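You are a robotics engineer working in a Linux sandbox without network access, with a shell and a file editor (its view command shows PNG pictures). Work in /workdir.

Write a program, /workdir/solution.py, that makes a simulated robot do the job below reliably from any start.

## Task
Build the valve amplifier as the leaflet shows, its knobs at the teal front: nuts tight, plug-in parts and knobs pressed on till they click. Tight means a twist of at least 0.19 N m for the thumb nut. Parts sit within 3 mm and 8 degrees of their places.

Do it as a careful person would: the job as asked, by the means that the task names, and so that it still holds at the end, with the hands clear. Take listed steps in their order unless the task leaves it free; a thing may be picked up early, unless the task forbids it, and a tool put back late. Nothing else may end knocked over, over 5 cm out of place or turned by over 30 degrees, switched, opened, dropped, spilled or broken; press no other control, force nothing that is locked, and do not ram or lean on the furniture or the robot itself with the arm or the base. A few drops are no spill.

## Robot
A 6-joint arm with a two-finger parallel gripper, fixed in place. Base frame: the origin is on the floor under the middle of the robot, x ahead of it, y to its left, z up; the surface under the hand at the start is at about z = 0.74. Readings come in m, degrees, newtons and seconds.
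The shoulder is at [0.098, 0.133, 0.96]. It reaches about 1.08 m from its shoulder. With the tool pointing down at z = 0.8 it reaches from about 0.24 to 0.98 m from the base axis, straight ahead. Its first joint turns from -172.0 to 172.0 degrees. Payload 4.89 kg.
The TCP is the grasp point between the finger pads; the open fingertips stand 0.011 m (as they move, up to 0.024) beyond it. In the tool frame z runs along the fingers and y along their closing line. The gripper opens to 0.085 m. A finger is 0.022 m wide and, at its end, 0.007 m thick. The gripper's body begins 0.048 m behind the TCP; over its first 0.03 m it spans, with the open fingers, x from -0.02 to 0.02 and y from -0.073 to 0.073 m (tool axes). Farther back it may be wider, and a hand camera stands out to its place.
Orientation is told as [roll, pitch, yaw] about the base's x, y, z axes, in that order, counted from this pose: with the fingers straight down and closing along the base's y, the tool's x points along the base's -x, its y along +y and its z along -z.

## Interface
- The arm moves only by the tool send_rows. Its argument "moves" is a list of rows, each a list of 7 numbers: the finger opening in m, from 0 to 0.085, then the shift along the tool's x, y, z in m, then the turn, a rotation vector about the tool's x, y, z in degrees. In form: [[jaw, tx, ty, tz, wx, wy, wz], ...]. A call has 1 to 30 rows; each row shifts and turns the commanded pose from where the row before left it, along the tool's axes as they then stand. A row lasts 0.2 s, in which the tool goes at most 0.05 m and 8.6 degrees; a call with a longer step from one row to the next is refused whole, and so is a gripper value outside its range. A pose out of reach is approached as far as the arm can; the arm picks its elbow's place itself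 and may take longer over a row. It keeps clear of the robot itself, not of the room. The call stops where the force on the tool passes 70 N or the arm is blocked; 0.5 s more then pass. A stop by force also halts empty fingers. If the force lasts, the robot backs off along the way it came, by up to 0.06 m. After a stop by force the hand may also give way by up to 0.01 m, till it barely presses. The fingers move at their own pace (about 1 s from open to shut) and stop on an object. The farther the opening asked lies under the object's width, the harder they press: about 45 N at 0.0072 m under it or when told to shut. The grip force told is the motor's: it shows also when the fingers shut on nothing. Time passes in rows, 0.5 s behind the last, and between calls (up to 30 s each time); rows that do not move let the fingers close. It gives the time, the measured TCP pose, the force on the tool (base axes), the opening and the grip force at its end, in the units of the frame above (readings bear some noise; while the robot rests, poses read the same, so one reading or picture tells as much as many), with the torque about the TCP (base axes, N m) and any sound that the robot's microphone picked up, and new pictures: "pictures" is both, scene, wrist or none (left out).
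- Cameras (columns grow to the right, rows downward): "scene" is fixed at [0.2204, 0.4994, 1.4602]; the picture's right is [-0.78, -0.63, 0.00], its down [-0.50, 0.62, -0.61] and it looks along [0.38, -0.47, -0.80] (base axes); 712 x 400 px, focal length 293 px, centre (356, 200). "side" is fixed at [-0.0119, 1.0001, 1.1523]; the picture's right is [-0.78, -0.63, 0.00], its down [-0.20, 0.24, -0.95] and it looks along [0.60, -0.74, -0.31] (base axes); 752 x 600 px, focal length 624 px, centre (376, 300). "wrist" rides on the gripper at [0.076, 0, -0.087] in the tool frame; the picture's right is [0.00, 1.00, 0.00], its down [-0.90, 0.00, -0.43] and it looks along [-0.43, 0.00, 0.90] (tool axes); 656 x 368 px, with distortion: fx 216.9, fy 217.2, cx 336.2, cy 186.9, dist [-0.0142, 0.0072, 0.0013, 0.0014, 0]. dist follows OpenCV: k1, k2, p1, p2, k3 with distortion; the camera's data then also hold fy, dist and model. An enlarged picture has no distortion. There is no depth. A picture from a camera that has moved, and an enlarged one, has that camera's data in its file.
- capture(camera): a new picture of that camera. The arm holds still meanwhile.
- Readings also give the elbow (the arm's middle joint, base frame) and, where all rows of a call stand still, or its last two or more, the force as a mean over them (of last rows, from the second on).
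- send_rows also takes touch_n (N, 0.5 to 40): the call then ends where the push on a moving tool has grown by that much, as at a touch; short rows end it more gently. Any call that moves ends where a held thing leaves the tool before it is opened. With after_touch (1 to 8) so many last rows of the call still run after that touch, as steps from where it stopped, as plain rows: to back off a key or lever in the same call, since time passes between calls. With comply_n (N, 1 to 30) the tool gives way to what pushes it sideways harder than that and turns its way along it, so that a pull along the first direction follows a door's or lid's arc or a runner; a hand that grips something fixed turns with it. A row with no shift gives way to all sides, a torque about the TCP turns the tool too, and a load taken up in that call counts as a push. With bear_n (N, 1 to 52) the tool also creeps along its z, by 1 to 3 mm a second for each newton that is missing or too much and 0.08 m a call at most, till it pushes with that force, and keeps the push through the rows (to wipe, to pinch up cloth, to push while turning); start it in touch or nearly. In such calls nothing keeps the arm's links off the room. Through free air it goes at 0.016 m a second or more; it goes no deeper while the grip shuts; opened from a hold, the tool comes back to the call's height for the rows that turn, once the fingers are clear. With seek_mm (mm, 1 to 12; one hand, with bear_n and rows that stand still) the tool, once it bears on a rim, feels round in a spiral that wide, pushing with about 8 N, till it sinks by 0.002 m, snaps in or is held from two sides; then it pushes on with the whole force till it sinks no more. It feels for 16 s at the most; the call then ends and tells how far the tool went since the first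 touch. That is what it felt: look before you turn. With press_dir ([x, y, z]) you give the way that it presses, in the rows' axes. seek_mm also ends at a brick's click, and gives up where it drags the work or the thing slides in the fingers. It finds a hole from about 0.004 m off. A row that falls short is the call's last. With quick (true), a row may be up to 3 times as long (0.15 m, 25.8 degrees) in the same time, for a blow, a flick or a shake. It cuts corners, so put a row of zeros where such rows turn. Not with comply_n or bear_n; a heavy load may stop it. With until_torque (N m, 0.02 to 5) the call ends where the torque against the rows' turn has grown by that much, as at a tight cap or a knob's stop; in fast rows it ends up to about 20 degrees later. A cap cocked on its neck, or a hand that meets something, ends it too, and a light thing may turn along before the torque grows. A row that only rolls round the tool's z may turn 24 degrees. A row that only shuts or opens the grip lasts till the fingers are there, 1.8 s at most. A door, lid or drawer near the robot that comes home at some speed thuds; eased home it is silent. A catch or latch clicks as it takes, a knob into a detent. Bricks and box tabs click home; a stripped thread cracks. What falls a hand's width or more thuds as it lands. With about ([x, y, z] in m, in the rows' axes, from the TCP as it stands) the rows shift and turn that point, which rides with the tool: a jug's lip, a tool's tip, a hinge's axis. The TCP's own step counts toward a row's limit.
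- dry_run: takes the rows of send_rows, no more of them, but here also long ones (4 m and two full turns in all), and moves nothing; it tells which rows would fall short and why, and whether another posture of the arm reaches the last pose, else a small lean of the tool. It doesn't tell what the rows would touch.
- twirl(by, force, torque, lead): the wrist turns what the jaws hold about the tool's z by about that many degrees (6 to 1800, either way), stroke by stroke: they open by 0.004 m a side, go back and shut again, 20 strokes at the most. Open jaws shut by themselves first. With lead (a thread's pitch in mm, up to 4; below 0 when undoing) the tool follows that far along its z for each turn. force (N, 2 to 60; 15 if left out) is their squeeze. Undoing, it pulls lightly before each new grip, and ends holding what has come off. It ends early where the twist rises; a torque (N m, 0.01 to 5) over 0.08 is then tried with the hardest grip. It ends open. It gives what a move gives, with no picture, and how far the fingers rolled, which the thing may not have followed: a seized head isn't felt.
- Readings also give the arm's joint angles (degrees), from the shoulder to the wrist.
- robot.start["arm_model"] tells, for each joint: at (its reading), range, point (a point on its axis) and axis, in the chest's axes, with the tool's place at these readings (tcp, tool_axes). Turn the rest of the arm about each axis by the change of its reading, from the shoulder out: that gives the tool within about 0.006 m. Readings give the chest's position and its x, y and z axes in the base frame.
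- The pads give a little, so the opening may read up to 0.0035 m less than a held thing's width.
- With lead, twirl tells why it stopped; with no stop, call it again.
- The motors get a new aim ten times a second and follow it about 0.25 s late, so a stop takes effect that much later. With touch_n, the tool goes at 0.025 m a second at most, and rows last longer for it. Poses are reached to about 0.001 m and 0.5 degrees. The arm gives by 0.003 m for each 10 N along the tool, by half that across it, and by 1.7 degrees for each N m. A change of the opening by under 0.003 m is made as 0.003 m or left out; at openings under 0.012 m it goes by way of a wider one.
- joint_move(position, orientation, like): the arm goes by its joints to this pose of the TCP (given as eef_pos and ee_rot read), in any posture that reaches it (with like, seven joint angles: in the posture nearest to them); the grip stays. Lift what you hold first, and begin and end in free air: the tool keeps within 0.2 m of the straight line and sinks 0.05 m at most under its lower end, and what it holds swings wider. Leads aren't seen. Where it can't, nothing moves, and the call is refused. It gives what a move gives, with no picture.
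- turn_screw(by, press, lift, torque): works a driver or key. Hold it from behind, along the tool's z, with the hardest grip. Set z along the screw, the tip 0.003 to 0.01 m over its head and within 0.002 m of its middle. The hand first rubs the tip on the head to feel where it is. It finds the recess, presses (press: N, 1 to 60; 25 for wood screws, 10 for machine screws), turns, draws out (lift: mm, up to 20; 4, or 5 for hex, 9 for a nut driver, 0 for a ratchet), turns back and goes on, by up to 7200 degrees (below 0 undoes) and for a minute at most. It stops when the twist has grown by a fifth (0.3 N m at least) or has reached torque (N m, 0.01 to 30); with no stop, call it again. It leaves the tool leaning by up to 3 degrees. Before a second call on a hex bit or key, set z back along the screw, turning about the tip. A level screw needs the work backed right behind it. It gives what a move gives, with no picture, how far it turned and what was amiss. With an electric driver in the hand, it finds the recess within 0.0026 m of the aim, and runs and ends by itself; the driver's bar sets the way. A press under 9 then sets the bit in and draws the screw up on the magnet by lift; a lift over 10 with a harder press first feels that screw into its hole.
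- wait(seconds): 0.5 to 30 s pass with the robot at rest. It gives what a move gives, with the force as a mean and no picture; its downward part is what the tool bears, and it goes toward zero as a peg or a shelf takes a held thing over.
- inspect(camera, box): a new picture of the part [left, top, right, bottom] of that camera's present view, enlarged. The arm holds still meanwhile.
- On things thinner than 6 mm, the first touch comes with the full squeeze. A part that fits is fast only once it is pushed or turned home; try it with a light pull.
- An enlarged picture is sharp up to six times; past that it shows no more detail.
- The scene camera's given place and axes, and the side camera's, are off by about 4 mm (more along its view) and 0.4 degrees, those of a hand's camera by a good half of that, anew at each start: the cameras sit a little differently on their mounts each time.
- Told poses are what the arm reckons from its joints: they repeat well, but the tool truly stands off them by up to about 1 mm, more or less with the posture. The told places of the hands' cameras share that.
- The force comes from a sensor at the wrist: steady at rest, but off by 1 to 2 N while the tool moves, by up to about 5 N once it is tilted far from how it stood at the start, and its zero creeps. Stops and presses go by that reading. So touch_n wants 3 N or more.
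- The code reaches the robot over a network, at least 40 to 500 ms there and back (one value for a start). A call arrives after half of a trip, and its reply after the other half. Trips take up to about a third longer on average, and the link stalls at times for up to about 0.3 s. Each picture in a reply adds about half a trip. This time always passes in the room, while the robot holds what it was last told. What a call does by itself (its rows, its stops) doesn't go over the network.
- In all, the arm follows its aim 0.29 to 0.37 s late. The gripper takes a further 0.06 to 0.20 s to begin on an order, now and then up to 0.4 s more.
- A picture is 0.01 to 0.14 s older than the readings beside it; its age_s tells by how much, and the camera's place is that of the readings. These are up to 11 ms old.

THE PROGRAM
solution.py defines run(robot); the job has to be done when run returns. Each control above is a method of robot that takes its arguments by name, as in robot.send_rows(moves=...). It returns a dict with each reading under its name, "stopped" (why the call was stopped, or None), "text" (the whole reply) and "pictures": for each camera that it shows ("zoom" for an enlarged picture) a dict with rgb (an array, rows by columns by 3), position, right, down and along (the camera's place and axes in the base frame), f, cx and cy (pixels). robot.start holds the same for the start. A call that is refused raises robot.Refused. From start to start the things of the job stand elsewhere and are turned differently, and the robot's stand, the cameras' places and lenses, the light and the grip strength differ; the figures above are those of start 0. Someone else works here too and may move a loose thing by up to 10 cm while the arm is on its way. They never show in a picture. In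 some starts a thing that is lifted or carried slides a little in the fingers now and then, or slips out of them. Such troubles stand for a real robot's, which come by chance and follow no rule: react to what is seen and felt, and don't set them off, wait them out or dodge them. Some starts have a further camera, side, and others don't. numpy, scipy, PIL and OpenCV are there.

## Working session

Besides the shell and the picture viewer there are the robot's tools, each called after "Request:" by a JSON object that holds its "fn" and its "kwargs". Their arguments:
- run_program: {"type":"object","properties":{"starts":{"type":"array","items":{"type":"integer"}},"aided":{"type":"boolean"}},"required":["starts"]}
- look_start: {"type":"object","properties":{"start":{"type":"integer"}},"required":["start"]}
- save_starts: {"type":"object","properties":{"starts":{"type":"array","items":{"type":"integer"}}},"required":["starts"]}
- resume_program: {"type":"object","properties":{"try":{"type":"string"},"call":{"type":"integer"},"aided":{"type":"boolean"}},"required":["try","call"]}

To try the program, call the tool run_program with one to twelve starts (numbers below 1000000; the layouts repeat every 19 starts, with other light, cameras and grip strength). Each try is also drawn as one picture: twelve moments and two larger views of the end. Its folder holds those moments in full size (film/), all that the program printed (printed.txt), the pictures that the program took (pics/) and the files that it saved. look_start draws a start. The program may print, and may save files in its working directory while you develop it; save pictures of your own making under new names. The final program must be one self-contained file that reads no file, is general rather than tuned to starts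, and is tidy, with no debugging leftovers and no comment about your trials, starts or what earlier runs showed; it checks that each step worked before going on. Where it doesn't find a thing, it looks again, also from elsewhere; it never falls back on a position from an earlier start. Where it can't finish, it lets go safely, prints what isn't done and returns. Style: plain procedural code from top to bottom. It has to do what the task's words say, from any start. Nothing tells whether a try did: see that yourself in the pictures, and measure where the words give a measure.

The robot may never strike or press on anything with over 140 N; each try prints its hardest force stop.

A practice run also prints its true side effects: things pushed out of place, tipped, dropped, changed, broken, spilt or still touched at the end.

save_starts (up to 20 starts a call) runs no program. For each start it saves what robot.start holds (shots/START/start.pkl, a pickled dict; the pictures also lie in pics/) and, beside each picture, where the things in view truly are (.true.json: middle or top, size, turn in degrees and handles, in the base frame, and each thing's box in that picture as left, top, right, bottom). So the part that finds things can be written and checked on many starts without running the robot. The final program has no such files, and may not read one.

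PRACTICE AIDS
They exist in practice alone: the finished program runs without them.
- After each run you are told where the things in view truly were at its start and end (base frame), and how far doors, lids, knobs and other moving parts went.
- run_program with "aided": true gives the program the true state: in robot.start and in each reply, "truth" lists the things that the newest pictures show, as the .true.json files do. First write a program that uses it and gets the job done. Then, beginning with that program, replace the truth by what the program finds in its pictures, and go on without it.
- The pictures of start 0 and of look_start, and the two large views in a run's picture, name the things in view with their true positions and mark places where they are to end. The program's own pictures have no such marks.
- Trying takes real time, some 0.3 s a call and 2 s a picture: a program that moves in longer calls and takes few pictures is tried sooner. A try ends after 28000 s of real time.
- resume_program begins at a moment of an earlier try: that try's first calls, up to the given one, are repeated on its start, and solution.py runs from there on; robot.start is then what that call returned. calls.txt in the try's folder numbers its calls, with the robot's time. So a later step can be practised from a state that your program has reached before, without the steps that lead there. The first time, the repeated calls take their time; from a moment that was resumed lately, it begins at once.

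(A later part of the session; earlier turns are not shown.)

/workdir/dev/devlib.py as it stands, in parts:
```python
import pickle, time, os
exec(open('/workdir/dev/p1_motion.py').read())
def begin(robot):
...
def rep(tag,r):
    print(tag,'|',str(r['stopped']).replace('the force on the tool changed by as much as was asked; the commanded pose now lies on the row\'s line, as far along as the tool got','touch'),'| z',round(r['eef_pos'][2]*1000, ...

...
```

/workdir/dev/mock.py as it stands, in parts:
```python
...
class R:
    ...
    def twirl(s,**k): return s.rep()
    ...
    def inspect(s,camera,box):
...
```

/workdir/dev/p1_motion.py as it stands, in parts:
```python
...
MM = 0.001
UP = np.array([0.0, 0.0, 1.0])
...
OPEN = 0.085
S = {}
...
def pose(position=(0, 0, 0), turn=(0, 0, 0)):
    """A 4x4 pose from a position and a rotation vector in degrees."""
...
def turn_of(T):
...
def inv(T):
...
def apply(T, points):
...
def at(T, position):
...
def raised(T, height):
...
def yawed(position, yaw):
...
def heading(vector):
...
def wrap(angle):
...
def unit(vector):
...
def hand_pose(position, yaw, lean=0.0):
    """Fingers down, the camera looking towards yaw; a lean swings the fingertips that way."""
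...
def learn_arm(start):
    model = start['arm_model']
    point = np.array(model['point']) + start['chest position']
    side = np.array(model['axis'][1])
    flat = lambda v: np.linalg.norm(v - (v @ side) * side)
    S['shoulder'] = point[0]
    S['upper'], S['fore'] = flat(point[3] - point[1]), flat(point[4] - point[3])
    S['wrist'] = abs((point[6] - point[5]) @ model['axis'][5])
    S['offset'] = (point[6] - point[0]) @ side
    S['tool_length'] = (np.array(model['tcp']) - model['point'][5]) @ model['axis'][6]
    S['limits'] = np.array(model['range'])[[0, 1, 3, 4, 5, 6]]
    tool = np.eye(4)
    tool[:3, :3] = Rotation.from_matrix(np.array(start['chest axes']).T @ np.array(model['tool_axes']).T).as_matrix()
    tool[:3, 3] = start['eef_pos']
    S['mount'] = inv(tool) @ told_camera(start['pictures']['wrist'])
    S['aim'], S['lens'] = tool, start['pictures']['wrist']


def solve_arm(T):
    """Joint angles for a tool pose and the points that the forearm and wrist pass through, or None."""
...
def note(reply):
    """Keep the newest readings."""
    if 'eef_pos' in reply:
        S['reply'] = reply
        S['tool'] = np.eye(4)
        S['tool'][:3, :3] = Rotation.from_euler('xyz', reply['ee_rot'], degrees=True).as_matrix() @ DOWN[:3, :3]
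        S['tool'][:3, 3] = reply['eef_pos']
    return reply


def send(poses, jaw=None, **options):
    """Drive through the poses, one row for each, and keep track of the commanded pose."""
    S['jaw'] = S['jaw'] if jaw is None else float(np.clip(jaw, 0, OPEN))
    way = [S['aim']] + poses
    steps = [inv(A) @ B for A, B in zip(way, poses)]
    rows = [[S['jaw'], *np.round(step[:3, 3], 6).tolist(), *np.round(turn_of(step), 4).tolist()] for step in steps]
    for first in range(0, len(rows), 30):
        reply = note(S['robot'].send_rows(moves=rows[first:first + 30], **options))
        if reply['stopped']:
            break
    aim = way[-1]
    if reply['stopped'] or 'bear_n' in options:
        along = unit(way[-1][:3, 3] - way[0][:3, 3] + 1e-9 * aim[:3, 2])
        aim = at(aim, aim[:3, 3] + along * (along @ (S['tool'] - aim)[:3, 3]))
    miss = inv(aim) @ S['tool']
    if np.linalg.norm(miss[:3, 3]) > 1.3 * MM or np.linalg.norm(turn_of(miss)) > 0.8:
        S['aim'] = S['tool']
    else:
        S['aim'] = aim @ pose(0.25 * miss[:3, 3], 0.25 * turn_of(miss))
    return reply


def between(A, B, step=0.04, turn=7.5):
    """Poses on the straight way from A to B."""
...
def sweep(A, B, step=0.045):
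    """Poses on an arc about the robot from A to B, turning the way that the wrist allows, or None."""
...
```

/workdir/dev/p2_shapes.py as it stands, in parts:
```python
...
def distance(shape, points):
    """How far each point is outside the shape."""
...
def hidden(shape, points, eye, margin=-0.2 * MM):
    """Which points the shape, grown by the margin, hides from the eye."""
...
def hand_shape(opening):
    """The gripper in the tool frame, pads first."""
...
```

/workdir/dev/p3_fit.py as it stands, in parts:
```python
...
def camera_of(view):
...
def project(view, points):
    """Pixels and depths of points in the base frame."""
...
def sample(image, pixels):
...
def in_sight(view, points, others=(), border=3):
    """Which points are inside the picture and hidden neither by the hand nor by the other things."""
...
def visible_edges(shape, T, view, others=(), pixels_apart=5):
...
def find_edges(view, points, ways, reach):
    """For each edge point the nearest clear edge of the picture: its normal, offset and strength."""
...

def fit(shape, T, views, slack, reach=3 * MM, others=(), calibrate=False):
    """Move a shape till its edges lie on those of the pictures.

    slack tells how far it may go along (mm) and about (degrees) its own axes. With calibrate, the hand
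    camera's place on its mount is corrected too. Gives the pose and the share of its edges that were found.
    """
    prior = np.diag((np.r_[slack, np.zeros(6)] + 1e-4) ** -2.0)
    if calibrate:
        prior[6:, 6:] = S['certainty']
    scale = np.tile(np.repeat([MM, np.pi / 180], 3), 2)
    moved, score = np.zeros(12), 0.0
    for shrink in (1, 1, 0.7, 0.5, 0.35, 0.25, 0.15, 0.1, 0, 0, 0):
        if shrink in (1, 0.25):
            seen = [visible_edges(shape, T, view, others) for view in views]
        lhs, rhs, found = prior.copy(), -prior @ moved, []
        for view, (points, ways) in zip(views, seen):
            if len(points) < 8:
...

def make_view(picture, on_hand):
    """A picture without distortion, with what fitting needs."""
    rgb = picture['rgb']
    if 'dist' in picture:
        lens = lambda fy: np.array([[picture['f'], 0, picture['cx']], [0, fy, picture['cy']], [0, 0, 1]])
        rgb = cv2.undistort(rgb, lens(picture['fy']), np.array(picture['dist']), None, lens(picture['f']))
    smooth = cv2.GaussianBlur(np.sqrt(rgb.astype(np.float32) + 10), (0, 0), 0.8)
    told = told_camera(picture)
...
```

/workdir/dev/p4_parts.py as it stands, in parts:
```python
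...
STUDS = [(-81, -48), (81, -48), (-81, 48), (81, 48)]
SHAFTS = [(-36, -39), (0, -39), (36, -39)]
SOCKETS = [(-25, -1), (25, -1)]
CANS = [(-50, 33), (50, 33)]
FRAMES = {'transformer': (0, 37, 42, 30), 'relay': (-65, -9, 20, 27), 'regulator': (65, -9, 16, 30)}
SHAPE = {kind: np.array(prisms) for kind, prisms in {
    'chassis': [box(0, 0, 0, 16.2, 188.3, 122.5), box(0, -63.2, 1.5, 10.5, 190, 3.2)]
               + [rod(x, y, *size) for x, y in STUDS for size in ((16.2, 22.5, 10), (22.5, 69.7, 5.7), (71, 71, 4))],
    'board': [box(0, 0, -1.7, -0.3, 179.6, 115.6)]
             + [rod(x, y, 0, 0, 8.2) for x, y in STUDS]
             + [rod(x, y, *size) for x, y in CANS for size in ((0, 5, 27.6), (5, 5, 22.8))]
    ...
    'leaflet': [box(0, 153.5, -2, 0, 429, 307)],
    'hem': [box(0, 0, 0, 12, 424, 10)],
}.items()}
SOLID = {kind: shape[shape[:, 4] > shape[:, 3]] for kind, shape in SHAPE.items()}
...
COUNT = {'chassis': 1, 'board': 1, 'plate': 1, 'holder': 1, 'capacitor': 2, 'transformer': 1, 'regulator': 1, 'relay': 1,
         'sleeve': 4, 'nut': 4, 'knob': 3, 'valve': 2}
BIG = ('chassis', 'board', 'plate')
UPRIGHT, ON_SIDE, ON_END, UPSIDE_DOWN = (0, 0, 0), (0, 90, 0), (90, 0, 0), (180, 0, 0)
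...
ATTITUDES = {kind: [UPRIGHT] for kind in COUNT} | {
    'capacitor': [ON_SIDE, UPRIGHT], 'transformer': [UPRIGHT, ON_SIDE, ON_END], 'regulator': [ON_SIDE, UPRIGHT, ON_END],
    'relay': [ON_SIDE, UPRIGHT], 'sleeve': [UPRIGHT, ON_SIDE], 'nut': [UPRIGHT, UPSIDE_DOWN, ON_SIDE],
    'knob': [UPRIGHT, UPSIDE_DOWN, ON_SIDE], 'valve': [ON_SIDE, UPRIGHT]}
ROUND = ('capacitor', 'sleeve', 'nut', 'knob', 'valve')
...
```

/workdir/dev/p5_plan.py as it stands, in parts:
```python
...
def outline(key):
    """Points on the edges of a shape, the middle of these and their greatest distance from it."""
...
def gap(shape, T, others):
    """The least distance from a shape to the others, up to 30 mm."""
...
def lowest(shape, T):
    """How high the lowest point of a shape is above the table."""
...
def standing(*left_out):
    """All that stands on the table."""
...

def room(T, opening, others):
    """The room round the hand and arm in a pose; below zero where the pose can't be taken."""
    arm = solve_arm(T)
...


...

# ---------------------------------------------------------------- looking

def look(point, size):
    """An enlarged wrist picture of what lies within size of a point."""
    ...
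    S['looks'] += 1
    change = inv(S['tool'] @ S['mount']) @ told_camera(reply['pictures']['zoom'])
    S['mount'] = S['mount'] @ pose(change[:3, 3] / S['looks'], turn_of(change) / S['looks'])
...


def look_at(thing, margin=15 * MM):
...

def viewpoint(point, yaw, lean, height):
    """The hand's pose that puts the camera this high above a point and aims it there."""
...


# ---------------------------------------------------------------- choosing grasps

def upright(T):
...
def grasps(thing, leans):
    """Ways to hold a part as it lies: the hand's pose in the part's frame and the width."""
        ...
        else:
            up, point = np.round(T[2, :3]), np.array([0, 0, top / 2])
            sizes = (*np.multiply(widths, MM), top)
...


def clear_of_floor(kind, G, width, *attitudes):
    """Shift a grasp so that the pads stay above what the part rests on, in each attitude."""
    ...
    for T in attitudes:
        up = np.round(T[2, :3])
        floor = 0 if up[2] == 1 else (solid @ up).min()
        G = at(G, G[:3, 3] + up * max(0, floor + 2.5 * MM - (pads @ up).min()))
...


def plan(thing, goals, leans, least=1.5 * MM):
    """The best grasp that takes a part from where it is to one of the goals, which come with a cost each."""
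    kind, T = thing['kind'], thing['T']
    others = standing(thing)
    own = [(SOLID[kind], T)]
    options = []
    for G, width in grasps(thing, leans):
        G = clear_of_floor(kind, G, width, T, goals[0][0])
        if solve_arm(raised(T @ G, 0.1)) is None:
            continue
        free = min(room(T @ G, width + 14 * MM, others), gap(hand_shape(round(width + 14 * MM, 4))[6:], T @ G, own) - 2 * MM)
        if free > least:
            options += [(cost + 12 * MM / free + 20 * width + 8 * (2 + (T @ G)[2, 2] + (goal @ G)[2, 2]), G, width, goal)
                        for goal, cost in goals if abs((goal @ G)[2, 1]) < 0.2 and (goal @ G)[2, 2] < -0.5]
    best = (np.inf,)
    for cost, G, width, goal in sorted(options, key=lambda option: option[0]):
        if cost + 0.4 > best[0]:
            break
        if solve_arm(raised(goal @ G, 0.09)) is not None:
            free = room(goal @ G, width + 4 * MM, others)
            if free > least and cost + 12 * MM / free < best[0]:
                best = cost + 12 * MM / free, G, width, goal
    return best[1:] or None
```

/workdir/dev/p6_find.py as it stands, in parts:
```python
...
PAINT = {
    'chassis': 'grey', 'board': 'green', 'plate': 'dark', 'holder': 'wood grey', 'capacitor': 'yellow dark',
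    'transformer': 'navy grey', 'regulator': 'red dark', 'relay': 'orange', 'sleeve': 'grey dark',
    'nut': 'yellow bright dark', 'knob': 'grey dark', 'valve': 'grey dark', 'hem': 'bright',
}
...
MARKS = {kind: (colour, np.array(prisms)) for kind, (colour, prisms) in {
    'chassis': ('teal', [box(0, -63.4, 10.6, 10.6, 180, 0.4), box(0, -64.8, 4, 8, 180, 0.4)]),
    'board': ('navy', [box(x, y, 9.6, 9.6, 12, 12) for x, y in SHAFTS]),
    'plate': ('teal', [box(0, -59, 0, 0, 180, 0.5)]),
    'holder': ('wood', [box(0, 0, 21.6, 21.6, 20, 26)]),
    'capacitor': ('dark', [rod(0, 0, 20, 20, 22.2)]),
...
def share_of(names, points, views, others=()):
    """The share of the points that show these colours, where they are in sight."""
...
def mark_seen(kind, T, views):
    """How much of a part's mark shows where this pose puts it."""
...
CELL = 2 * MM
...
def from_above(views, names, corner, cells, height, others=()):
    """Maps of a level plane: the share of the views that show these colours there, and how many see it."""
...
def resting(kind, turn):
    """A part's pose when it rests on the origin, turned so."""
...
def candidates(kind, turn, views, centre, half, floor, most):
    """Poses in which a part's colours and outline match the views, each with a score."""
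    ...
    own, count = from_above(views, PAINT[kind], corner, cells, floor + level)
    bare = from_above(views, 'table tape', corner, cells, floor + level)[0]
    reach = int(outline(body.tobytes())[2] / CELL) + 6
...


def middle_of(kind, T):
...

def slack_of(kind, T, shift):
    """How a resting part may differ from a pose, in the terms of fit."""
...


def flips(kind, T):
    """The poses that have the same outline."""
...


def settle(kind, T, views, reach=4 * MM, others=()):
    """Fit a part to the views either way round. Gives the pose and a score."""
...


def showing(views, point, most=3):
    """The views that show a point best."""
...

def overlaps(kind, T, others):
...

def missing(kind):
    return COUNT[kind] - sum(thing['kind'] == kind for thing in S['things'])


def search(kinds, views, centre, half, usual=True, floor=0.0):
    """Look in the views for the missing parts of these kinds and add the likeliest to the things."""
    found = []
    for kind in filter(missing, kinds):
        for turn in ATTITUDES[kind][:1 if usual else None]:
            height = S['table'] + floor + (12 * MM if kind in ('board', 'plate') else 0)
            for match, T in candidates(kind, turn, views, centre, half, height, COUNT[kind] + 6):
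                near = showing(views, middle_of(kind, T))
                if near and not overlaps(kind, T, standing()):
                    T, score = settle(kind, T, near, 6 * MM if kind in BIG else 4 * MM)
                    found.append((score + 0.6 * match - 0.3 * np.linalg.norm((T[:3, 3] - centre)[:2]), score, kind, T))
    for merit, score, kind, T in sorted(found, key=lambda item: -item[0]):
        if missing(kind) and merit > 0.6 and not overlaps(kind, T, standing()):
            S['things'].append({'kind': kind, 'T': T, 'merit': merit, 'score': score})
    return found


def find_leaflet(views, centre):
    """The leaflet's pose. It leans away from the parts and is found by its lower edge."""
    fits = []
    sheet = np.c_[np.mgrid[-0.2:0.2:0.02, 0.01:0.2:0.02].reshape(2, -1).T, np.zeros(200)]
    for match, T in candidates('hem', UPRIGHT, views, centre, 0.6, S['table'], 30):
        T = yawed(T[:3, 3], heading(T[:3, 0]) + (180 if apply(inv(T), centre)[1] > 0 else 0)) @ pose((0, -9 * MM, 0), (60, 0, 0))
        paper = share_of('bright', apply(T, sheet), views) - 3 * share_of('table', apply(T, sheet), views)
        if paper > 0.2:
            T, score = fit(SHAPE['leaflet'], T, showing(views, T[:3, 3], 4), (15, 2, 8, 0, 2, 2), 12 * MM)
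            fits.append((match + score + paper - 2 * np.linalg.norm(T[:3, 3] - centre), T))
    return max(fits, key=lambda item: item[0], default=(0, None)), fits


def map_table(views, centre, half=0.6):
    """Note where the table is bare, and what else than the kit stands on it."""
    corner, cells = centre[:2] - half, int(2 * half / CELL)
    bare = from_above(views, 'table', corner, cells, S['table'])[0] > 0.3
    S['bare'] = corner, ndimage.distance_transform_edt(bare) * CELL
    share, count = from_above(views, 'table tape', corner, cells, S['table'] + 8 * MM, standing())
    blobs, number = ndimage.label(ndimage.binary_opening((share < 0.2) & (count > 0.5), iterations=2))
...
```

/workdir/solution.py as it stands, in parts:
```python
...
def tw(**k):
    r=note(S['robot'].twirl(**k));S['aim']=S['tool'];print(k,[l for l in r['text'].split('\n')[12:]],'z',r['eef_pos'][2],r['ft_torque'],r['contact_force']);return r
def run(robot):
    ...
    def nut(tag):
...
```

```bash
cd /workdir; cp -r dev dev_old; python3 - <<'E'
p=open('dev/p3_fit.py').read()
a=p.index("def fit(");b=p.index("def make_view")
p=p[:a]+'''def fit(shape, T, views, slack, reach=3 * MM, others=(), pivot=None, calibrate=False):
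    """Move a shape till its edges lie on those of the pictures. Gives the pose and the share of edges found.

    slack tells how far it may go along (mm) and about (degrees) the axes of the pivot, which else is level and
    lies in its middle. With calibrate, the hand camera's place on its mount is corrected too.
    """
    pivot = inv(T) @ (pose(apply(T, outline(shape.tobytes())[1])) if pivot is None else pivot)
    prior = np.diag((np.r_[slack, np.zeros(6)] + 1e-4) ** -2.0)
    if calibrate:
        prior[6:, 6:] = S['certainty']
    scale = np.tile(np.repeat([MM, np.pi / 180], 3), 2)
    moved, score = np.zeros(12), 0.0
    for shrink in (1, 1, 0.7, 0.5, 0.35, 0.25, 0.15, 0.1, 0, 0, 0):
        if shrink in (1, 0.25):
            seen = [visible_edges(shape, T, view, others) for view in views]
        lhs, rhs, found = prior.copy(), -prior @ moved, []
        for view, (points, ways) in zip(views, seen):
            if len(points) < 8:
                continue
            local_from_shape = inv(camera_of(view)) @ T
            local = apply(local_from_shape, points)
            width = max(1.0, shrink * reach * view['f'] / np.median(local[:, 2]))
            normal, offset, strength = find_edges(view, apply(T, points), ways @ T[:3, :3].T, width)
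            push = np.c_[normal, -(normal * local[:, :2]).sum(1) / local[:, 2]] * view['f'] / local[:, 2:]
            own = push @ (local_from_shape @ pivot)[:3, :3]
            jacobian = np.c_[own, np.cross(apply(inv(pivot), points), own), -push, -np.cross(local, push)] * scale
            weight = strength * np.maximum(0, 1 - (offset / (2 * width)) ** 2) ** 2 / (4 * width ** 2)
            lhs += jacobian.T @ (jacobian * weight[:, None])
            rhs += jacobian.T @ (weight * offset)
            found.append(strength * (np.abs(offset) < 1.3))
        if not found:
            return T, 0.0
        step = np.linalg.solve(lhs, rhs)
        moved += step
        T = T @ pivot @ pose(step[:3] * MM, step[3:6]) @ inv(pivot)
        if calibrate:
            S['twist'] = S['twist'] @ pose(step[6:9] * MM, step[9:])
        score = np.concatenate(found).mean()
    if calibrate:
        S['certainty'] = np.linalg.inv(np.linalg.inv(lhs)[6:, 6:])
    return T, score


'''+p[b:]
open('dev/p3_fit.py','w').write(p)

p=open('dev/p1_motion.py').read()
p=p.replace("""    if np.linalg.norm(miss[:3, 3]) > 1.3 * MM or""","""    if 'seek_mm' in options or np.linalg.norm(miss[:3, 3]) > 1.3 * MM or""")
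p=p.replace("""S = {}
""","""S = {}


class Trouble(Exception):
    \"\"\"A step did not go as expected and has to start anew.\"\"\"
""")
p=p.replace("""        S['tool'][:3, 3] = reply['eef_pos']
""","""        S['tool'][:3, 3] = reply['eef_pos']
        S['clicked'] = S.get('clicked') or any(word in str(reply.get('heard')) for word in ('snap', 'click'))
""")
open('dev/p1_motion.py','w').write(p)

p=open('dev/p6_find.py').read()
a=p.index("def slack_of");b=p.index("def flips")
p=p[:a]+p[b:]
a=p.index("def settle");b=p.index("def showing")
p=p[:a]+'''def settle(kind, T, views, reach=4 * MM, others=(), either_way=True):
    """Fit a resting part to the views. Gives the pose and a score."""
    level = kind not in ('board', 'plate') and lowest(SOLID[kind], T) < 2 * MM and np.abs(T[2, :3]).max() > 0.9995
    slack = (reach / MM, reach / MM, 0, 0, 0, 8) if level else (reach / MM, reach / MM, 4, 3, 3, 5)
    results = []
    for start in flips(kind, T) if either_way else [T]:
        fitted, score = fit(SHAPE[kind], start, views, slack, reach, others)
        results.append((score + (0.4 * mark_seen(kind, fitted, views) if kind in MARKS else 0), fitted, score))
    return max(results, key=lambda result: result[0])[1:]


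'''+p[b:]
a=p.index("def missing");b=p.index("def map_table")
p=p[:a]+'''def missing(kind):
    return COUNT[kind] - sum(thing['kind'] == kind for thing in S['things'])


def likely_poses(kind, turns, views, centre, half, floor, others):
    """Where the views may show a part of this kind: merits and poses."""
    found = []
    for turn in turns:
        for match, T in candidates(kind, turn, views, centre, half, S['table'] + floor, COUNT[kind] + 6):
            near = showing(views, middle_of(kind, T))
            if near and not overlaps(kind, T, others):
                T, score = settle(kind, T, near, 6 * MM if kind in BIG else 4 * MM)
                found.append((score + 0.6 * match - 0.3 * np.linalg.norm((T[:3, 3] - centre)[:2]), kind, T))
    return sorted(found, key=lambda item: -item[0])


def search(kinds, views, centre, half, attitudes=3, floor=0.0):
    """Look in the views for the missing parts of these kinds and add the likeliest to the things."""
    bodies = lambda: [(SOLID[thing['kind']], thing['T']) for thing in S['things']]
    found = [item for kind in filter(missing, kinds) for item in likely_poses(
        kind, ATTITUDES[kind][:attitudes], views, centre, half, floor + (12 * MM if kind in ('board', 'plate') else 0), bodies())]
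    for merit, kind, T in sorted(found, key=lambda item: -item[0]):
        if missing(kind) > 0 and merit > 0.75 and not overlaps(kind, T, bodies()):
            S['things'].append({'kind': kind, 'T': T, 'seat': None, 'known': False})
            log('found', kind, merit, T)
            if kind == 'holder':
                find_valves(T, views)


def find_valves(holder, views):
    places = [holder @ pose((x * MM, 0, 5 * MM)) for x in (-27, 27)]
    scores = [fit(SHAPE['valve'], T, showing(views, T[:3, 3]), (1, 1, 0, 0, 0, 0), 2 * MM)[1] for T in places]
    for k in np.argsort(scores)[::-1][:missing('valve')]:
        S['things'].append({'kind': 'valve', 'T': places[k], 'seat': None, 'known': True})


def find_leaflet(views, centre):
    """The leaflet as an obstacle. It leans away from the parts and is found by its lower edge."""
    fits = []
    sheet = np.c_[np.mgrid[-0.2:0.2:0.02, 0.01:0.2:0.02].reshape(2, -1).T, np.zeros(200)]
    for match, T in candidates('hem', UPRIGHT, views, centre, 0.6, S['table'], 30):
        T = yawed(T[:3, 3], heading(T[:3, 0]) + (180 if apply(inv(T), centre)[1] > 0 else 0)) @ pose((0, -9 * MM, 0), (60, 0, 0))
        paper, table, ink = (share_of(names, apply(T, sheet), views) for names in ('grey tape', 'table', 'green'))
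        if paper - 3 * table > 0.3 and ink > 0.02:
            T, score = fit(SHAPE['leaflet'], T, showing(views, T[:3, 3], 4), (15, 15, 0, 0, 0, 2), 12 * MM)
            fits.append((match + score + paper - 3 * table - 2 * np.linalg.norm(T[:3, 3] - centre), T))
    return [(SOLID['leaflet'], T) for _, T in sorted(fits, key=lambda item: -item[0])[:1]]


'''+p[b:]
p=p.replace("'hem': 'bright',","'hem': 'grey tape',")
p=p.replace('''    bare = from_above(views, 'table tape', corner, cells, floor + level)[0]''','''    bare = from_above(views, 'table' if kind == 'hem' else 'table tape', corner, cells, floor + level)[0]''')
open('dev/p6_find.py','w').write(p)

p=open('dev/p5_plan.py').read()
a=p.index("def room(");b=p.index("# ---------------------------------------------------------------- looking")
p=p[:a]+'''def arm_room(T, others):
    """The room round the forearm and wrist; below zero where the pose can't be taken."""
    arm = solve_arm(T)
    if arm is None:
        return -1.0
    return min([(arm[1][:, 2] - S['table']).min()] + [distance(shape, apply(inv(U), arm[1])).min() for shape, U in others]) - 0.085


def room(T, opening, others):
    """The room round the hand and arm in a pose."""
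    links = arm_room(T, others)
    if links < 0:
        return links
    hand = hand_shape(round(opening, 4))
    return min(links, lowest(hand[2:], T) - 2 * MM, gap(hand[:6], T, others), gap(hand[6:], T, others) - 4 * MM)


def moving_bodies():
    """The hand and what it holds, in the tool frame."""
    if S['held'] is None:
        return [(hand_shape(OPEN), np.eye(4))]
    return [(hand_shape(round(S['width'], 3)), np.eye(4)), (SOLID[S['held']['kind']], S['grip'])]


def route(A, B):
    """Poses that rise from A, swing over everything and come down to B, or None."""
    bodies, others = moving_bodies(), standing(S['held'])
    near = np.linalg.norm((A - B)[:2, 3]) < 0.02 and np.linalg.norm(turn_of(inv(A) @ B)) < 10
    for height in (0.0, 0.05, 0.07, 0.1, 0.14, 0.2, 0.3)[0 if near else 1 if S['held'] else 3:]:
        ends = [raised(T, max(0, height - min(lowest(shape, T @ G) for shape, G in bodies))) for T in (A, B)]
        way = sweep(*ends)
        if way is None or any(arm_room(P, others) < -0.01 for P in way):
            continue
        checked = [P for one, other in zip([ends[0]] + way, way) for P in between(one, other, 0.02, 10)]
        if all(min(gap(shape, P @ G, others), lowest(shape, P @ G)) > (0.003 if near else 0.015) for P in checked for shape, G in bodies):
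            return between(A, ends[0]) + way + between(ends[1], B)
    return None


def move(poses, jaw=None, **options):
    """Drive through the poses; it is trouble if the part in the hand is lost or something is in the way."""
    reply = send(poses, jaw, **options)
    if S['held'] is not None and reply['width'] < S['width'] - 5 * MM:
        thing, S['held'] = S['held'], None
        thing['T'] = S['tool'] @ S['grip']
        forget(thing)
        raise Trouble(f"the {thing['kind']} slipped out of the fingers")
    if reply['stopped'] and not options:
        raise Trouble('the move was stopped: ' + reply['stopped'])
    return reply


def travel(goal, jaw=None):
    """Go to a pose over the top of things, if need be by way of a pose nearer to the robot."""
    way = route(S['aim'], goal)
    if way is None:
        outward = heading(S['aim'][:3, 3] + goal[:3, 3] - 2 * S['shoulder'])
        via = hand_pose(apply(yawed((*S['shoulder'][:2], S['table']), outward), (0.55, 0, 0.25)), outward)
        legs = route(S['aim'], via), route(via, goal)
        if None in legs:
            raise Trouble('there is no free way')
        way = legs[0] + legs[1]
    return move(way, jaw)


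def forget(thing):
    """The thing is no longer where it was thought to be."""
    S['things'] = [other for other in S['things'] if other is not thing]
    S['lost'][thing['kind']] = middle_of(thing['kind'], thing['T'])


'''+p[b:]
a=p.index("def viewpoint(");b=p.index("# ---------------------------------------------------------------- choosing grasps")
p=p[:a]+'''def viewpoint(point, yaw, lean, height, slant=20):
    """The hand's pose that puts the camera this high above a point, which then lies slant degrees off the tool's z."""
    T = hand_pose((0, 0, 0), yaw, lean)
    ray = T[:3, :3] @ (-np.sin(np.radians(slant)), 0, np.cos(np.radians(slant)))
    return at(T, point + ray * height / ray[2] - (T @ S['mount'])[:3, 3])


def go_to_see(point, poses, others):
    """Go to the first of the poses that can be taken and from which the point is in sight."""
    for T in poses:
        eye = (T @ S['mount'])[:3, 3]
        blocked = any(hidden(shape, apply(inv(U), point[None]), apply(inv(U), eye))[0] for shape, U in others)
        if not blocked and room(T, OPEN, standing()) > 8 * MM and (way := route(S['aim'], T)):
            return move(way, OPEN)
    return None


def views_of(thing, turns, height, margin=15 * MM):
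    """Pictures of a thing with the hand turned in these ways, as far as the arm can get there."""
    point, views = middle_of(thing['kind'], thing['T']), []
    outward = heading(point - S['shoulder'])
    for turn, lean in turns:
        poses = [viewpoint(point, outward + turn, lean, height), viewpoint(point, outward + turn / 2, 15, height + 0.04),
                 viewpoint(point, outward + turn / 6, 30, height), viewpoint(point, outward + turn / 10, 45, height)]
        if go_to_see(point, poses, [] if thing['seat'] is not None else standing(thing)):
            views.append(look_at(thing, margin))
    if not views:
        raise Trouble(f"no view of the {thing['kind']} is within reach")
    return views


'''+p[b:]
a=p.index("def plan(")
p=p[:a]+'''def plan(thing, goals, leans, least=1.5 * MM):
    """The best grasp that takes a part from where it is to one of the goals, which come with a cost each."""
    kind, T = thing['kind'], thing['T']
    others = standing(thing)
    own = [(SOLID[kind], T)]
    options = []
    for G, width in grasps(thing, leans):
        G = clear_of_floor(kind, G, width, T, goals[0][0])
        if solve_arm(raised(T @ G, 0.1)) is None:
            continue
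        free = min(room(T @ G, width + 14 * MM, others), gap(hand_shape(round(width + 14 * MM, 4))[6:], T @ G, own) - 2 * MM)
        if free > least:
            effort = 12 * MM / free + 20 * width + S['doubt'] * S['dice'].random() + 0.2 * turning(T @ G)
            options += [(cost + effort + 8 * (2 + (T @ G)[2, 2] + (goal @ G)[2, 2]) + 0.2 * turning(goal @ G), G, width, goal)
                        for goal, cost in goals if abs((goal @ G)[2, 1]) < 0.2 and (goal @ G)[2, 2] < -0.5]
    best, rooms = (np.inf,), {}
    for cost, G, width, goal in sorted(options, key=lambda option: option[0]):
        if cost + 0.4 > best[0]:
            break
        key = np.round(goal @ G + 1e-6, 3).tobytes(), width
        if key not in rooms:
            rooms[key] = room(goal @ G, width + 4 * MM, others) if solve_arm(raised(goal @ G, 0.09)) else -1
        if rooms[key] > least and cost + 12 * MM / rooms[key] < best[0]:
            best = cost + 12 * MM / rooms[key], G, width, goal
    return best[1:] or None


def turning(T):
    """How far the wrist is turned from its middle in a pose, from 0 to 1."""
    return abs(wrap(heading(T[:3, 1]) - 90 - heading(T[:3, 3] - S['shoulder']))) / 180


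def free_spots(thing, near):
    """Bare places on the table, well within reach, with room for the thing."""
    corner, bare = S['bare']
    need = outline(SOLID[thing['kind']].tobytes())[2] + 0.02
    cells = np.argwhere(bare[::8, ::8] > need) * 8
    spots = np.c_[corner + cells * CELL, np.full(len(cells), S['table'])]
    clear = np.min([distance(shape, apply(inv(U), spots + 0.01 * UP)) for shape, U in standing(thing)], 0)
    radius = np.linalg.norm((spots - S['shoulder'])[:, :2], axis=1)
    cost = 4 * np.linalg.norm(spots - near, axis=1) + 0.05 / np.clip(clear - need + 0.02, 0.01, 0.08) + 3 * np.abs(radius - 0.6)
    chosen = []
    for k in np.argsort(cost):
        if clear[k] > need and 0.42 < radius[k] < 0.8 and len(chosen) < 6 and all(np.linalg.norm(spots[k] - spot) > 0.07 for spot, _ in chosen):
            chosen.append((spots[k], cost[k] + S['doubt'] * S['dice'].random()))
    if not chosen:
        raise Trouble('there is no free place on the table')
    return chosen


def next_move(thing, seat):
    """A grasp and a goal: the seat if the part can go there at once, else a pose on the table from which it can."""
    kind, T = thing['kind'], thing['T']
    leans = (0, -15, 15, -30, 30)
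    if upright(T):
        turns = range(0, 360, 15) if kind in ROUND else (0, 180) if kind == 'regulator' else (0,)
        direct = plan(thing, [(seat @ yawed((0, 0, 0), turn), 0) for turn in turns], (0, -15, 15) if kind in BIG else (0,))
        if direct:
            return *direct, True
    spots = free_spots(thing, (T[:3, 3] + seat[:3, 3]) / 2)
    everywhere = lambda turn: [(yawed(spot, yaw) @ resting(kind, turn), cost) for spot, cost in spots for yaw in range(0, 360, 20)]
    if upright(T):
        stages = [(everywhere(UPRIGHT), leans + (-45, 45))]
    elif T[2, 2] < -0.7:
        stages = [(everywhere(ON_SIDE) + everywhere(ON_END), (-55, -45, -35, 35, 45, 55)), (everywhere(UPSIDE_DOWN), leans)]
    else:
        lying = resting(kind, squared_up(T))
        facing = [(yawed(spot, heading(S['shoulder'] - spot) - heading(lying[:3, 2]) + off) @ lying, cost + abs(off) / 40)
                  for spot, cost in spots for off in (0, -25, 25, -50, 50, -90, 90)]
        aside = [(goal, cost + 3) for goal, cost in everywhere(squared_up(T))]
        stages = [(everywhere(UPRIGHT), (-55, -45, -35, 35, 45, 55)), (facing + aside, leans + (-45, 45))]
    for goals, leans in stages:
        chosen = plan(thing, goals, leans)
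        if chosen:
            return *chosen, False
    raise Trouble(f'the {kind} cannot be gripped where it lies')


def squared_up(T):
    """The turn that lays a part on the face on which it lies most nearly."""
    axis = np.abs(T[2, :3]).argmax()
    return {0: (0, -90 * np.sign(T[2, 0]), 0), 1: (90 * np.sign(T[2, 1]), 0, 0), 2: UPRIGHT if T[2, 2] > 0 else UPSIDE_DOWN}[axis]
'''
p=p.replace("up, point = np.round(T[2, :3]), np.array([0, 0, top / 2])","up, point = np.round(pose(turn=squared_up(T))[2, :3]), np.array([0, 0, top / 2])")
p=p.replace("        up = np.round(T[2, :3])\n","        up = np.round(pose(turn=squared_up(T))[2, :3])\n")
open('dev/p5_plan.py','w').write(p)
E
cat > dev/p7_job.py <<'E'


# ---------------------------------------------------------------- taking stock

def mounted():
    """The chassis and all that is on it."""
    return [thing for thing in S['things'] if thing['seat'] is not None]


def top_deck():
    """The uppermost of chassis, board and plate in the assembly."""
    return max((thing for thing in mounted() if thing['kind'] in BIG), key=lambda thing: thing['seat'][2, 3])


def place_assembly(deck, T):
    """Take the deck's pose as the whole assembly's."""
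    S['chassis'] = T @ inv(deck['seat'])
    for thing in mounted():
        thing['T'] = S['chassis'] @ thing['seat']


def locate_kit():
    """The middle of the kit, from the fixed camera and wide pictures of the hand's camera."""
    start, outward = S['robot'].start, heading(S['tool'][:3, 3] - S['shoulder'])
    views = [make_view(start['pictures']['scene'], False)]
    for turn in (0, -35, 35):
        place = apply(yawed((*S['shoulder'][:2], S['table']), outward + turn), (0.62, 0, 0.41))
        views.append(make_view(move(sweep(S['aim'], hand_pose(place, outward + turn, 15)), pictures='wrist')['pictures']['wrist'], True))
        options = [candidates(kind, UPRIGHT, views, place, 1.0, S['table'] + 12 * MM, 4) for kind in BIG]
        groups = []
        for group in itertools.product(*options):
            places = np.array([T[:3, 3] for _, T in group])
            gaps = [np.linalg.norm(a - b) for a, b in itertools.combinations(places, 2)]
            if min(gaps) > 0.1 and max(gaps) < 0.7:
                groups.append((sum(match for match, _ in group), places.mean(0)))
        merit, centre = max(groups, key=lambda group: group[0], default=(0, place))
        if merit > 1.25:
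            break
    log('kit', merit, centre)
    return np.r_[centre[:2], S['table']]


def take_tiles(places):
    """Pictures from high above, one for each bearing and radius."""
    views = []
    for bearing, radius in places:
        lean, ahead = (20, 0.2) if radius > 0.85 else (0, 0.06)
        eye = apply(yawed((*S['shoulder'][:2], S['table']), bearing), (radius - ahead, 0, 0.41))
        T = hand_pose((0, 0, 0), bearing, lean)
        way = route(S['aim'], at(T, eye - (T @ S['mount'])[:3, 3]))
        if way:
            move(way, OPEN)
            rows, columns = S['lens']['rgb'].shape[:2]
            corners = np.array([0.26 * columns, 0.055 * rows, 0.76 * columns, 0.555 * rows])
            views.append(make_view(S['robot'].inspect(camera='wrist', box=corners.astype(int).tolist())['pictures']['zoom'], True))
    return views


def survey():
    """Look over the whole workplace and note anew where everything is."""
    centre, shift = S['centre'], (0, 0.35, -0.35)[S['surveys'] % 3]
    rings = ((0.38, 1), (0.58, 1.5), (0.78, 1.5), (0.98, 1))
    views = take_tiles([(heading(centre - S['shoulder']) + np.degrees((step + shift) * 0.3 / radius), radius)
                        for k, (radius, span) in enumerate(rings) for step in np.arange(-span, span + 0.1)[::(-1) ** k]])
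    S['things'], S['surveys'], S['lost'] = mounted(), S['surveys'] + 1, {}
    if mounted():
        find_assembly(views, 0.3)
    search(BIG, views, centre, 0.6)
    big = [thing for thing in S['things'] if thing['kind'] in BIG]
    if not mounted() and big:
        centre = S['centre'] = np.r_[np.mean([thing['T'][:2, 3] for thing in big], 0), S['table']]
        for thing in big:
            slack = (5, 5, 0, 0, 0, 3) if thing['kind'] == 'chassis' else (5, 5, 4, 3, 3, 3)
            thing['T'] = fit(SHAPE[thing['kind']], thing['T'], showing(views, thing['T'][:3, 3], 6), slack, calibrate=True)[0]
    S['clutter'] = find_leaflet(views, centre)
    search(COUNT, views, centre, 0.6, 1 if S['surveys'] == 1 else 3)
    search(COUNT, views, centre, 0.6)
    map_table(views, centre)
    S['clutter'] += [(SOLID['rest'], thing['T']) for thing in big if thing['seat'] is None and thing['kind'] != 'chassis'
                     and thing['T'][2, 3] > S['table'] + 6 * MM]


def find_assembly(views, half):
    deck = top_deck()
    floor = lowest(SOLID[deck['kind']], deck['T'])
    found = likely_poses(deck['kind'], [UPRIGHT], views, deck['T'][:3, 3], half, floor, [])
    log('assembly', [item[0] for item in found[:3]])
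    if found and found[0][0] > 0.65:
        T = found[0][2]
        place_assembly(deck, yawed((*T[:2, 3], deck['T'][2, 3]), heading(T[:3, 0])))


def look_around(point):
    """Pictures from high above of what lies within some 0.2 m of a point."""
    bearing, radius = heading(point - S['shoulder']), np.linalg.norm((point - S['shoulder'])[:2])
    return take_tiles([(bearing + np.degrees(side / radius), np.clip(radius + out, 0.36, 1.0))
                       for side, out in ((-0.1, -0.08), (0.1, -0.08), (0.1, 0.08), (-0.1, 0.08))])


def study_assembly():
    """Measure the assembly from all sides; this also tells where the camera truly sits on the hand."""
    deck = top_deck()
    kind = deck['kind']
    views = views_of(deck, ((-150, -10), (-80, 10), (0, -20), (0, 15), (80, 10), (150, -10)), 0.21)
    T = settle(kind, deck['T'], views, 5 * MM, standing(deck), kind == 'chassis')[0]
    before = S['twist'], S['certainty']
    for reach in (3 * MM, 1.5 * MM):
        S['certainty'] = np.linalg.inv(np.linalg.inv(before[1]) + np.diag(np.repeat([0.5, 0.1], 3) ** 2))
        T, score = fit(SHAPE[kind], T, views, (5, 5, 3, 0.3, 0.3, 3), reach, standing(deck), calibrate=True)
    log('study', kind, score, T, S['twist'], [mark_seen(kind, F, views) for F in flips(kind, T)])
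    if score < 0.5:
        S['twist'], S['certainty'] = before
        find_assembly(look_around(T[:3, 3]), 0.25)
        raise Trouble('the assembly is not where it was')
    place_assembly(deck, yawed(T[:3, 3], heading(T[:3, 0])))
    S['table'], S['studied'] = S['chassis'][2, 3], kind


def loose(kind):
    """The part of this kind that is to be used next; it is looked for if none is known."""
    known = lambda: [thing for thing in S['things'] if thing['kind'] == kind and thing['seat'] is None]
    if kind in S['lost']:
        point = S['lost'].pop(kind)
        views = look_around(point)
        if kind == 'valve':
            S['things'] = [thing for thing in S['things'] if thing['seat'] is not None or thing['kind'] not in ('holder', 'valve')]
        search(['holder', 'valve'] if kind == 'valve' else [kind], views, point, 0.3)
        if missing(kind) and mounted():
            search([kind], views, S['chassis'][:3, 3], 0.13, floor=top_deck()['seat'][2, 3] or 16 * MM)
        if missing(kind):
            survey()
    if not known():
        survey()
    if not known():
        raise Trouble(f'no {kind} is to be seen')
    return min(known(), key=lambda thing: (not upright(thing['T']) and kind == 'capacitor', np.linalg.norm(thing['T'][:3, 3] - S['tool'][:3, 3])))


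# ---------------------------------------------------------------- telling which way round a part is

def confirm(thing, views, either_way=False):
    """Correct a loose part's pose from close views; it is trouble if the part isn't there."""
    kind, T = thing['kind'], thing['T']
    if kind == 'valve' and upright(T):
        T, score = fit(SHAPE[kind], T, views, (2, 2, 0, 0, 0, 0), 3 * MM, standing(thing))
    else:
        T, score = settle(kind, T, views, 4 * MM, standing(thing), either_way)
    points = outline(SOLID[kind][:1].tobytes())[0]
    paint = share_of(PAINT[kind], apply(T, (points + points.mean(0)) / 2), views)
    log('confirm', kind, score, paint, (T - thing['T'])[:3, 3] / MM)
    snap(kind, views[0], [(SHAPE[kind], T)], standing(thing))
    if score < 0.5 or paint < 0.15:
        forget(thing)
        raise Trouble(f'the {kind} is not where it was')
    thing['T'] = T


def ink(kind, T, view):
    """The share of a part's top face that is print, and to which side of the face the print leans."""
    _, _, _, _, top, a, b = SOLID[kind][0]
    x, y = np.meshgrid(np.linspace(-0.72 * a, 0.72 * a, 70), np.linspace(-0.6 * b, 0.6 * b, 70))
    face = sample(view['smooth'], project(view, apply(T, np.stack([x, y, top + 0 * x], -1)))[0])[..., 0]
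    paper = cv2.GaussianBlur(cv2.morphologyEx(face, cv2.MORPH_CLOSE, np.ones((15, 15))), (0, 0), 3)
    dark = np.clip((1 - face / paper - 0.04) / 0.12, 0, 1)
    snap_face(face)
    return dark.mean(), (dark * y).sum() / (dark.sum() + 1e-9)


def find_printed_face(thing):
    """The relay's top shows only by its print. Gives the pose, or None where too few faces can be seen."""
    middle = pose(outline(SOLID['relay'].tobytes())[1])
    point, unseen = middle_of('relay', thing['T']), []
    options = [thing['T'] @ middle @ pose(turn=(quarter * 90, 0, 0)) @ inv(middle) for quarter in range(4)]
    for T in sorted(options, key=lambda T: -2 * T[2, 2] - T[:3, 2] @ unit(S['shoulder'] - point)):
        facing = heading(T[:3, 2])
        poses = [viewpoint(point, facing + off, lean, height, slant) for off in (0, -25, 25) for height in (0.15, 0.19)
                 for lean, slant in ((0, 45), (-15, 32), (15, 55))] + [viewpoint(point, facing + 180, 45, 0.17, 0)]
        if T[2, 2] > 0.7:
            view = views_of(thing, [(0, 0)], 0.17)[0]
        elif T[2, 2] > -0.7 and go_to_see(point, poses, standing(thing)):
            view = look_at(thing, 5 * MM)
        else:
            unseen.append(T)
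            continue
        T, score = settle('relay', T, [view], 2 * MM, standing(thing))
        share = ink('relay', T, view)[0]
        log('relay face', score, share)
        snap('relayface', view, [(SHAPE['relay'], T)])
        if score > 0.5 and share > 0.03:
            return T
    return unseen[0] if len(unseen) == 1 else None


def identify(thing):
    """Look closely at a part to tell its top and its front."""
    kind = thing['kind']
    views = views_of(thing, [(0, 0)] if kind not in BIG else [(-60, 10), (60, 10)], 0.17 if kind not in BIG else 0.22)
    confirm(thing, views, either_way=True)
    if kind == 'relay' and not (upright(thing['T']) and ink(kind, thing['T'], views[0])[0] > 0.03):
        T = find_printed_face(thing)
        if T is None:
            return
        thing['T'] = T
        views = views_of(thing, [(0, 0)], 0.17) if upright(T) else views
    if kind in ('relay', 'transformer') and upright(thing['T']):
        log('print', ink(kind, thing['T'], views[0]))
        thing['T'] = thing['T'] @ yawed((0, 0, 0), 0 if ink(kind, thing['T'], views[0])[1] > 0 else 180)
    thing['known'] = True


# ---------------------------------------------------------------- handling

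def seen_in_hand(start, slack):
    """The held part's pose in the tool frame, as the camera sees it, and a score."""
    thing = S['held']
    thing['T'] = S['tool'] @ start
    view = look_at(thing, 8 * MM)
    pads = yawed(apply(view['tool'], (0, 0, 0.012)), heading(view['tool'][:3, 1]) - 90)
    T, score = fit(SHAPE[thing['kind']], view['tool'] @ start, [view], slack, 3 * MM, pivot=pads)
    snap('hand', view, [(SHAPE[thing['kind']], T)])
    return inv(view['tool']) @ T, score


def check_grip():
    """See whether the part has slid in the fingers, and allow for it."""
    kind = S['held']['kind']
    leaning = S['tool'][2, 2] > -0.98
    seen, score = seen_in_hand(S['seen'], (3, 1, 3, 2, 4, 2) if kind in BIG else (1.5 if leaning else 0.3, 0.3, 4, 0.3, 3, 0.3))
    log('grip', kind, score, (middle_of(kind, seen) - middle_of(kind, S['seen'])) / MM, turn_of(seen @ inv(S['seen'])))
    if score > 0.45:
        S['grip'] = seen if kind in BIG else seen @ inv(S['seen']) @ S['grip']
        S['seen'] = seen
    S['held']['T'] = S['tool'] @ S['grip']


def pick(thing, G, width):
    """Grip a part as planned and lift it. Gives False if it lay elsewhere than the plan took it to."""
    kind, planned = thing['kind'], thing['T']
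    travel(raised(planned @ G, 0.06), OPEN)
    confirm(thing, [look_at(thing)])
    grasp = thing['T'] @ G
    if np.linalg.norm((grasp - planned @ G)[:3, 3]) > 6 * MM or room(grasp, width + 14 * MM, standing(thing)) < 0:
        return False
    move(between(S['aim'], raised(grasp, 0.04)) + [raised(grasp, 0.04)] * 3, width + 14 * MM)
    if move(between(S['aim'], grasp), touch_n=6)['stopped'] and S['tool'][2, 3] > grasp[2, 3] + 2 * MM:
        forget(thing)
        raise Trouble(f'the fingers met something on the way to the {kind}')
    reply = send([S['aim']], 0)
    log('shut', kind, reply['width'] / MM, width / MM, reply['grip_force'], reply['contact_force'])
    if not width - 4 * MM < reply['width'] < width + 2.5 * MM:
        send([S['aim']], width + 14 * MM)
        forget(thing)
        raise Trouble(f'the fingers did not close on the {kind}')
    miss = inv(grasp) @ S['tool']
    S['held'], S['width'], S['grip'] = thing, reply['width'], inv(G @ pose(miss[:3, 3] * (1, 0, 1), turn_of(miss) * (0, 1, 0)))
    S['seen'], score = seen_in_hand(S['grip'], (3, 1.5, 3, 1.5, 3, 1.5))
    log('held', score, (middle_of(kind, S['seen']) - middle_of(kind, S['grip'])) / MM, turn_of(S['seen'] @ inv(S['grip'])))
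    move(between(S['aim'], raised(S['aim'], 0.04), 0.01))
    return True


def height_above(goal):
    return (middle_of(S['held']['kind'], S['tool'] @ S['grip']) - middle_of(S['held']['kind'], goal))[2]


def lower(goal, force=5):
    """Lower the held part straight down till it touches. Gives its height above the goal."""
    move(between(S['aim'], raised(S['aim'], -max(0, height_above(goal)) - 4 * MM), 2 * MM), touch_n=force)
    log('lower', height_above(goal) / MM, S['reply']['contact_force'], S['reply']['stopped'] is not None)
    return height_above(goal)


def press(goal, force, **options):
    """Push the held part down with a force. Gives its height above the goal."""
    move([S['aim']] * 5, bear_n=force, press_dir=(-S['aim'][2, :3]).tolist(), **options)
    log('press', force, options, inv(goal) @ S['tool'] @ S['grip'], S['reply']['contact_force'], S['clicked'], S['reply']['stopped'])
    return height_above(goal)


def release(by):
    """Open the fingers and rise."""
    thing, S['held'] = S['held'], None
    thing['T'] = S['tool'] @ S['grip']
    send([S['aim']], S['width'] + by)
    move(between(S['aim'], raised(S['aim'], 0.06), 0.02))


def set_down(goal):
    """Put the held part on the table."""
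    thing = S['held']
    travel(raised(goal, 0.025) @ inv(S['grip']))
    check_grip()
    move(between(S['aim'], raised(goal, 0.012) @ inv(S['grip'])))
    if lower(goal, 4) > 7 * MM:
        S['clutter'].append((SOLID[thing['kind']], goal))
        raise Trouble('the place on the table is taken')
    release(16 * MM)
    thing['T'], thing['known'] = at(goal, (*thing['T'][:2, 3], goal[2, 3])), False


def park():
    """Put the held part down somewhere, the way up that it is held."""
    thing = S['held']
    now = S['tool'] @ S['grip']
    goals = [yawed(spot, yaw) @ resting(thing['kind'], squared_up(now)) for spot, _ in free_spots(thing, now[:3, 3]) for yaw in range(0, 360, 20)]
    for goal in sorted(goals, key=lambda goal: np.linalg.norm(goal - now)):
        if room(goal @ inv(S['grip']), S['width'] + 16 * MM, standing(thing)) > MM and solve_arm(raised(goal @ inv(S['grip']), 0.09)):
            return set_down(goal)
    raise Trouble(f"there is no place for the {thing['kind']}")


def check_assembly(seat, hover):
    """With a part in the hand, see where the assembly now is; a large part is held aside for that."""
    deck, thing = top_deck(), S['held']
    if thing['kind'] in BIG:
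        points = apply(deck['T'], outline(SOLID[deck['kind']].tobytes())[0][::4])
        options = [raised(hover @ pose((x, y, 0)), z) for x in (0, -0.06, 0.06) for y in (-0.17, -0.12, 0.12, 0.17) for z in (0.03, 0.08)]
        options = [T for T in options if room(T, S['width'], standing(thing)) > 0.01 and gap(SOLID[thing['kind']], T @ S['grip'], standing(thing)) > 0.01]
        lens = dict(S['lens'], centre=np.array([S['lens']['cx'], S['lens']['cy']]), on_hand=True, opening=S['width'])
        sight = lambda T: in_sight(dict(lens, told=T @ S['mount'], tool=T), points, [(SOLID[thing['kind']], T @ S['grip'])]).mean()
        hover = max(options, key=sight, default=hover)
    travel(hover)
    thing['T'] = S['tool'] @ S['grip']
    view = look_at(deck)
    T, score = fit(SHAPE[deck['kind']], deck['T'], [view], (3, 3, 0, 0, 0, 2), others=standing(deck))
    shift = np.linalg.norm((T @ inv(deck['seat']) @ seat - S['chassis'] @ seat)[:3, 3])
    log('deck', score, inv(deck['T']) @ T)
    snap('deck', view, [(SHAPE[deck['kind']], T)], standing(deck))
    if score < 0.5 or shift > 3 * MM:
        S['studied'] = None
        raise Trouble('the assembly has moved')
    if thing['kind'] not in BIG:
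        place_assembly(deck, T)


def tighten(nut, goal):
    """Run a nut down its stud till it is tight."""
    S['held'] = None
    for _ in range(3):
        reply = note(S['robot'].twirl(by=1440, force=15, torque=NUT_TORQUE, lead=1.0))
        S['aim'], S['jaw'] = S['tool'], reply['width']
        log('twirl', reply.get('fingers rolled'), reply['stopped'], S['tool'][2, 3], reply['ft_torque'])
        if reply['stopped']:
            break
    view = look(middle_of('nut', goal), 0.025)
    T, score = fit(SHAPE['nut'], goal, [view], (0.3, 0.3, 5, 1, 1, 0), 3 * MM)
    log('nut', score, inv(goal) @ T)
    snap('nut', view, [(SHAPE['nut'], T)])
    move(between(S['aim'], raised(S['aim'], 0.06), 0.02))
    nut['T'] = T
    if score < 0.5 or T[2, 3] > goal[2, 3] + 1.5 * MM or 'torque' not in str(reply['stopped']):
        forget(nut)
        raise Trouble('the nut did not run down tight')


def insert(thing, seat):
    """Bring the held part over its seat and put it home."""
    kind = thing['kind']
    hover, entry = FITS[kind]
    check_assembly(seat, raised(S['chassis'] @ seat, hover * MM) @ inv(S['grip']))
    for attempt in range(3):
        goal = S['chassis'] @ seat
        travel(raised(goal, hover * MM) @ inv(S['grip']))
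        check_grip()
        move(between(S['aim'], raised(goal, (hover - 5) * MM) @ inv(S['grip'])))
        S['clicked'] = False
        height = lower(goal)
        if kind in CLICKING and not S['clicked']:
            height = press(goal, 10)
        if height > entry * MM and not S['clicked']:
            press(goal, 10, seek_mm=3)
            height = height_above(goal) if kind in CLICKING else lower(goal)
        if kind in CLICKING and height < (entry + attempt) * MM and not S['clicked']:
            height = press(goal, 36)
        if S['clicked'] if kind in CLICKING else height < entry * MM:
            break
        move(between(S['aim'], raised(S['aim'], hover * MM - height), 0.01))
    else:
        raise Trouble(f'the {kind} does not go home')
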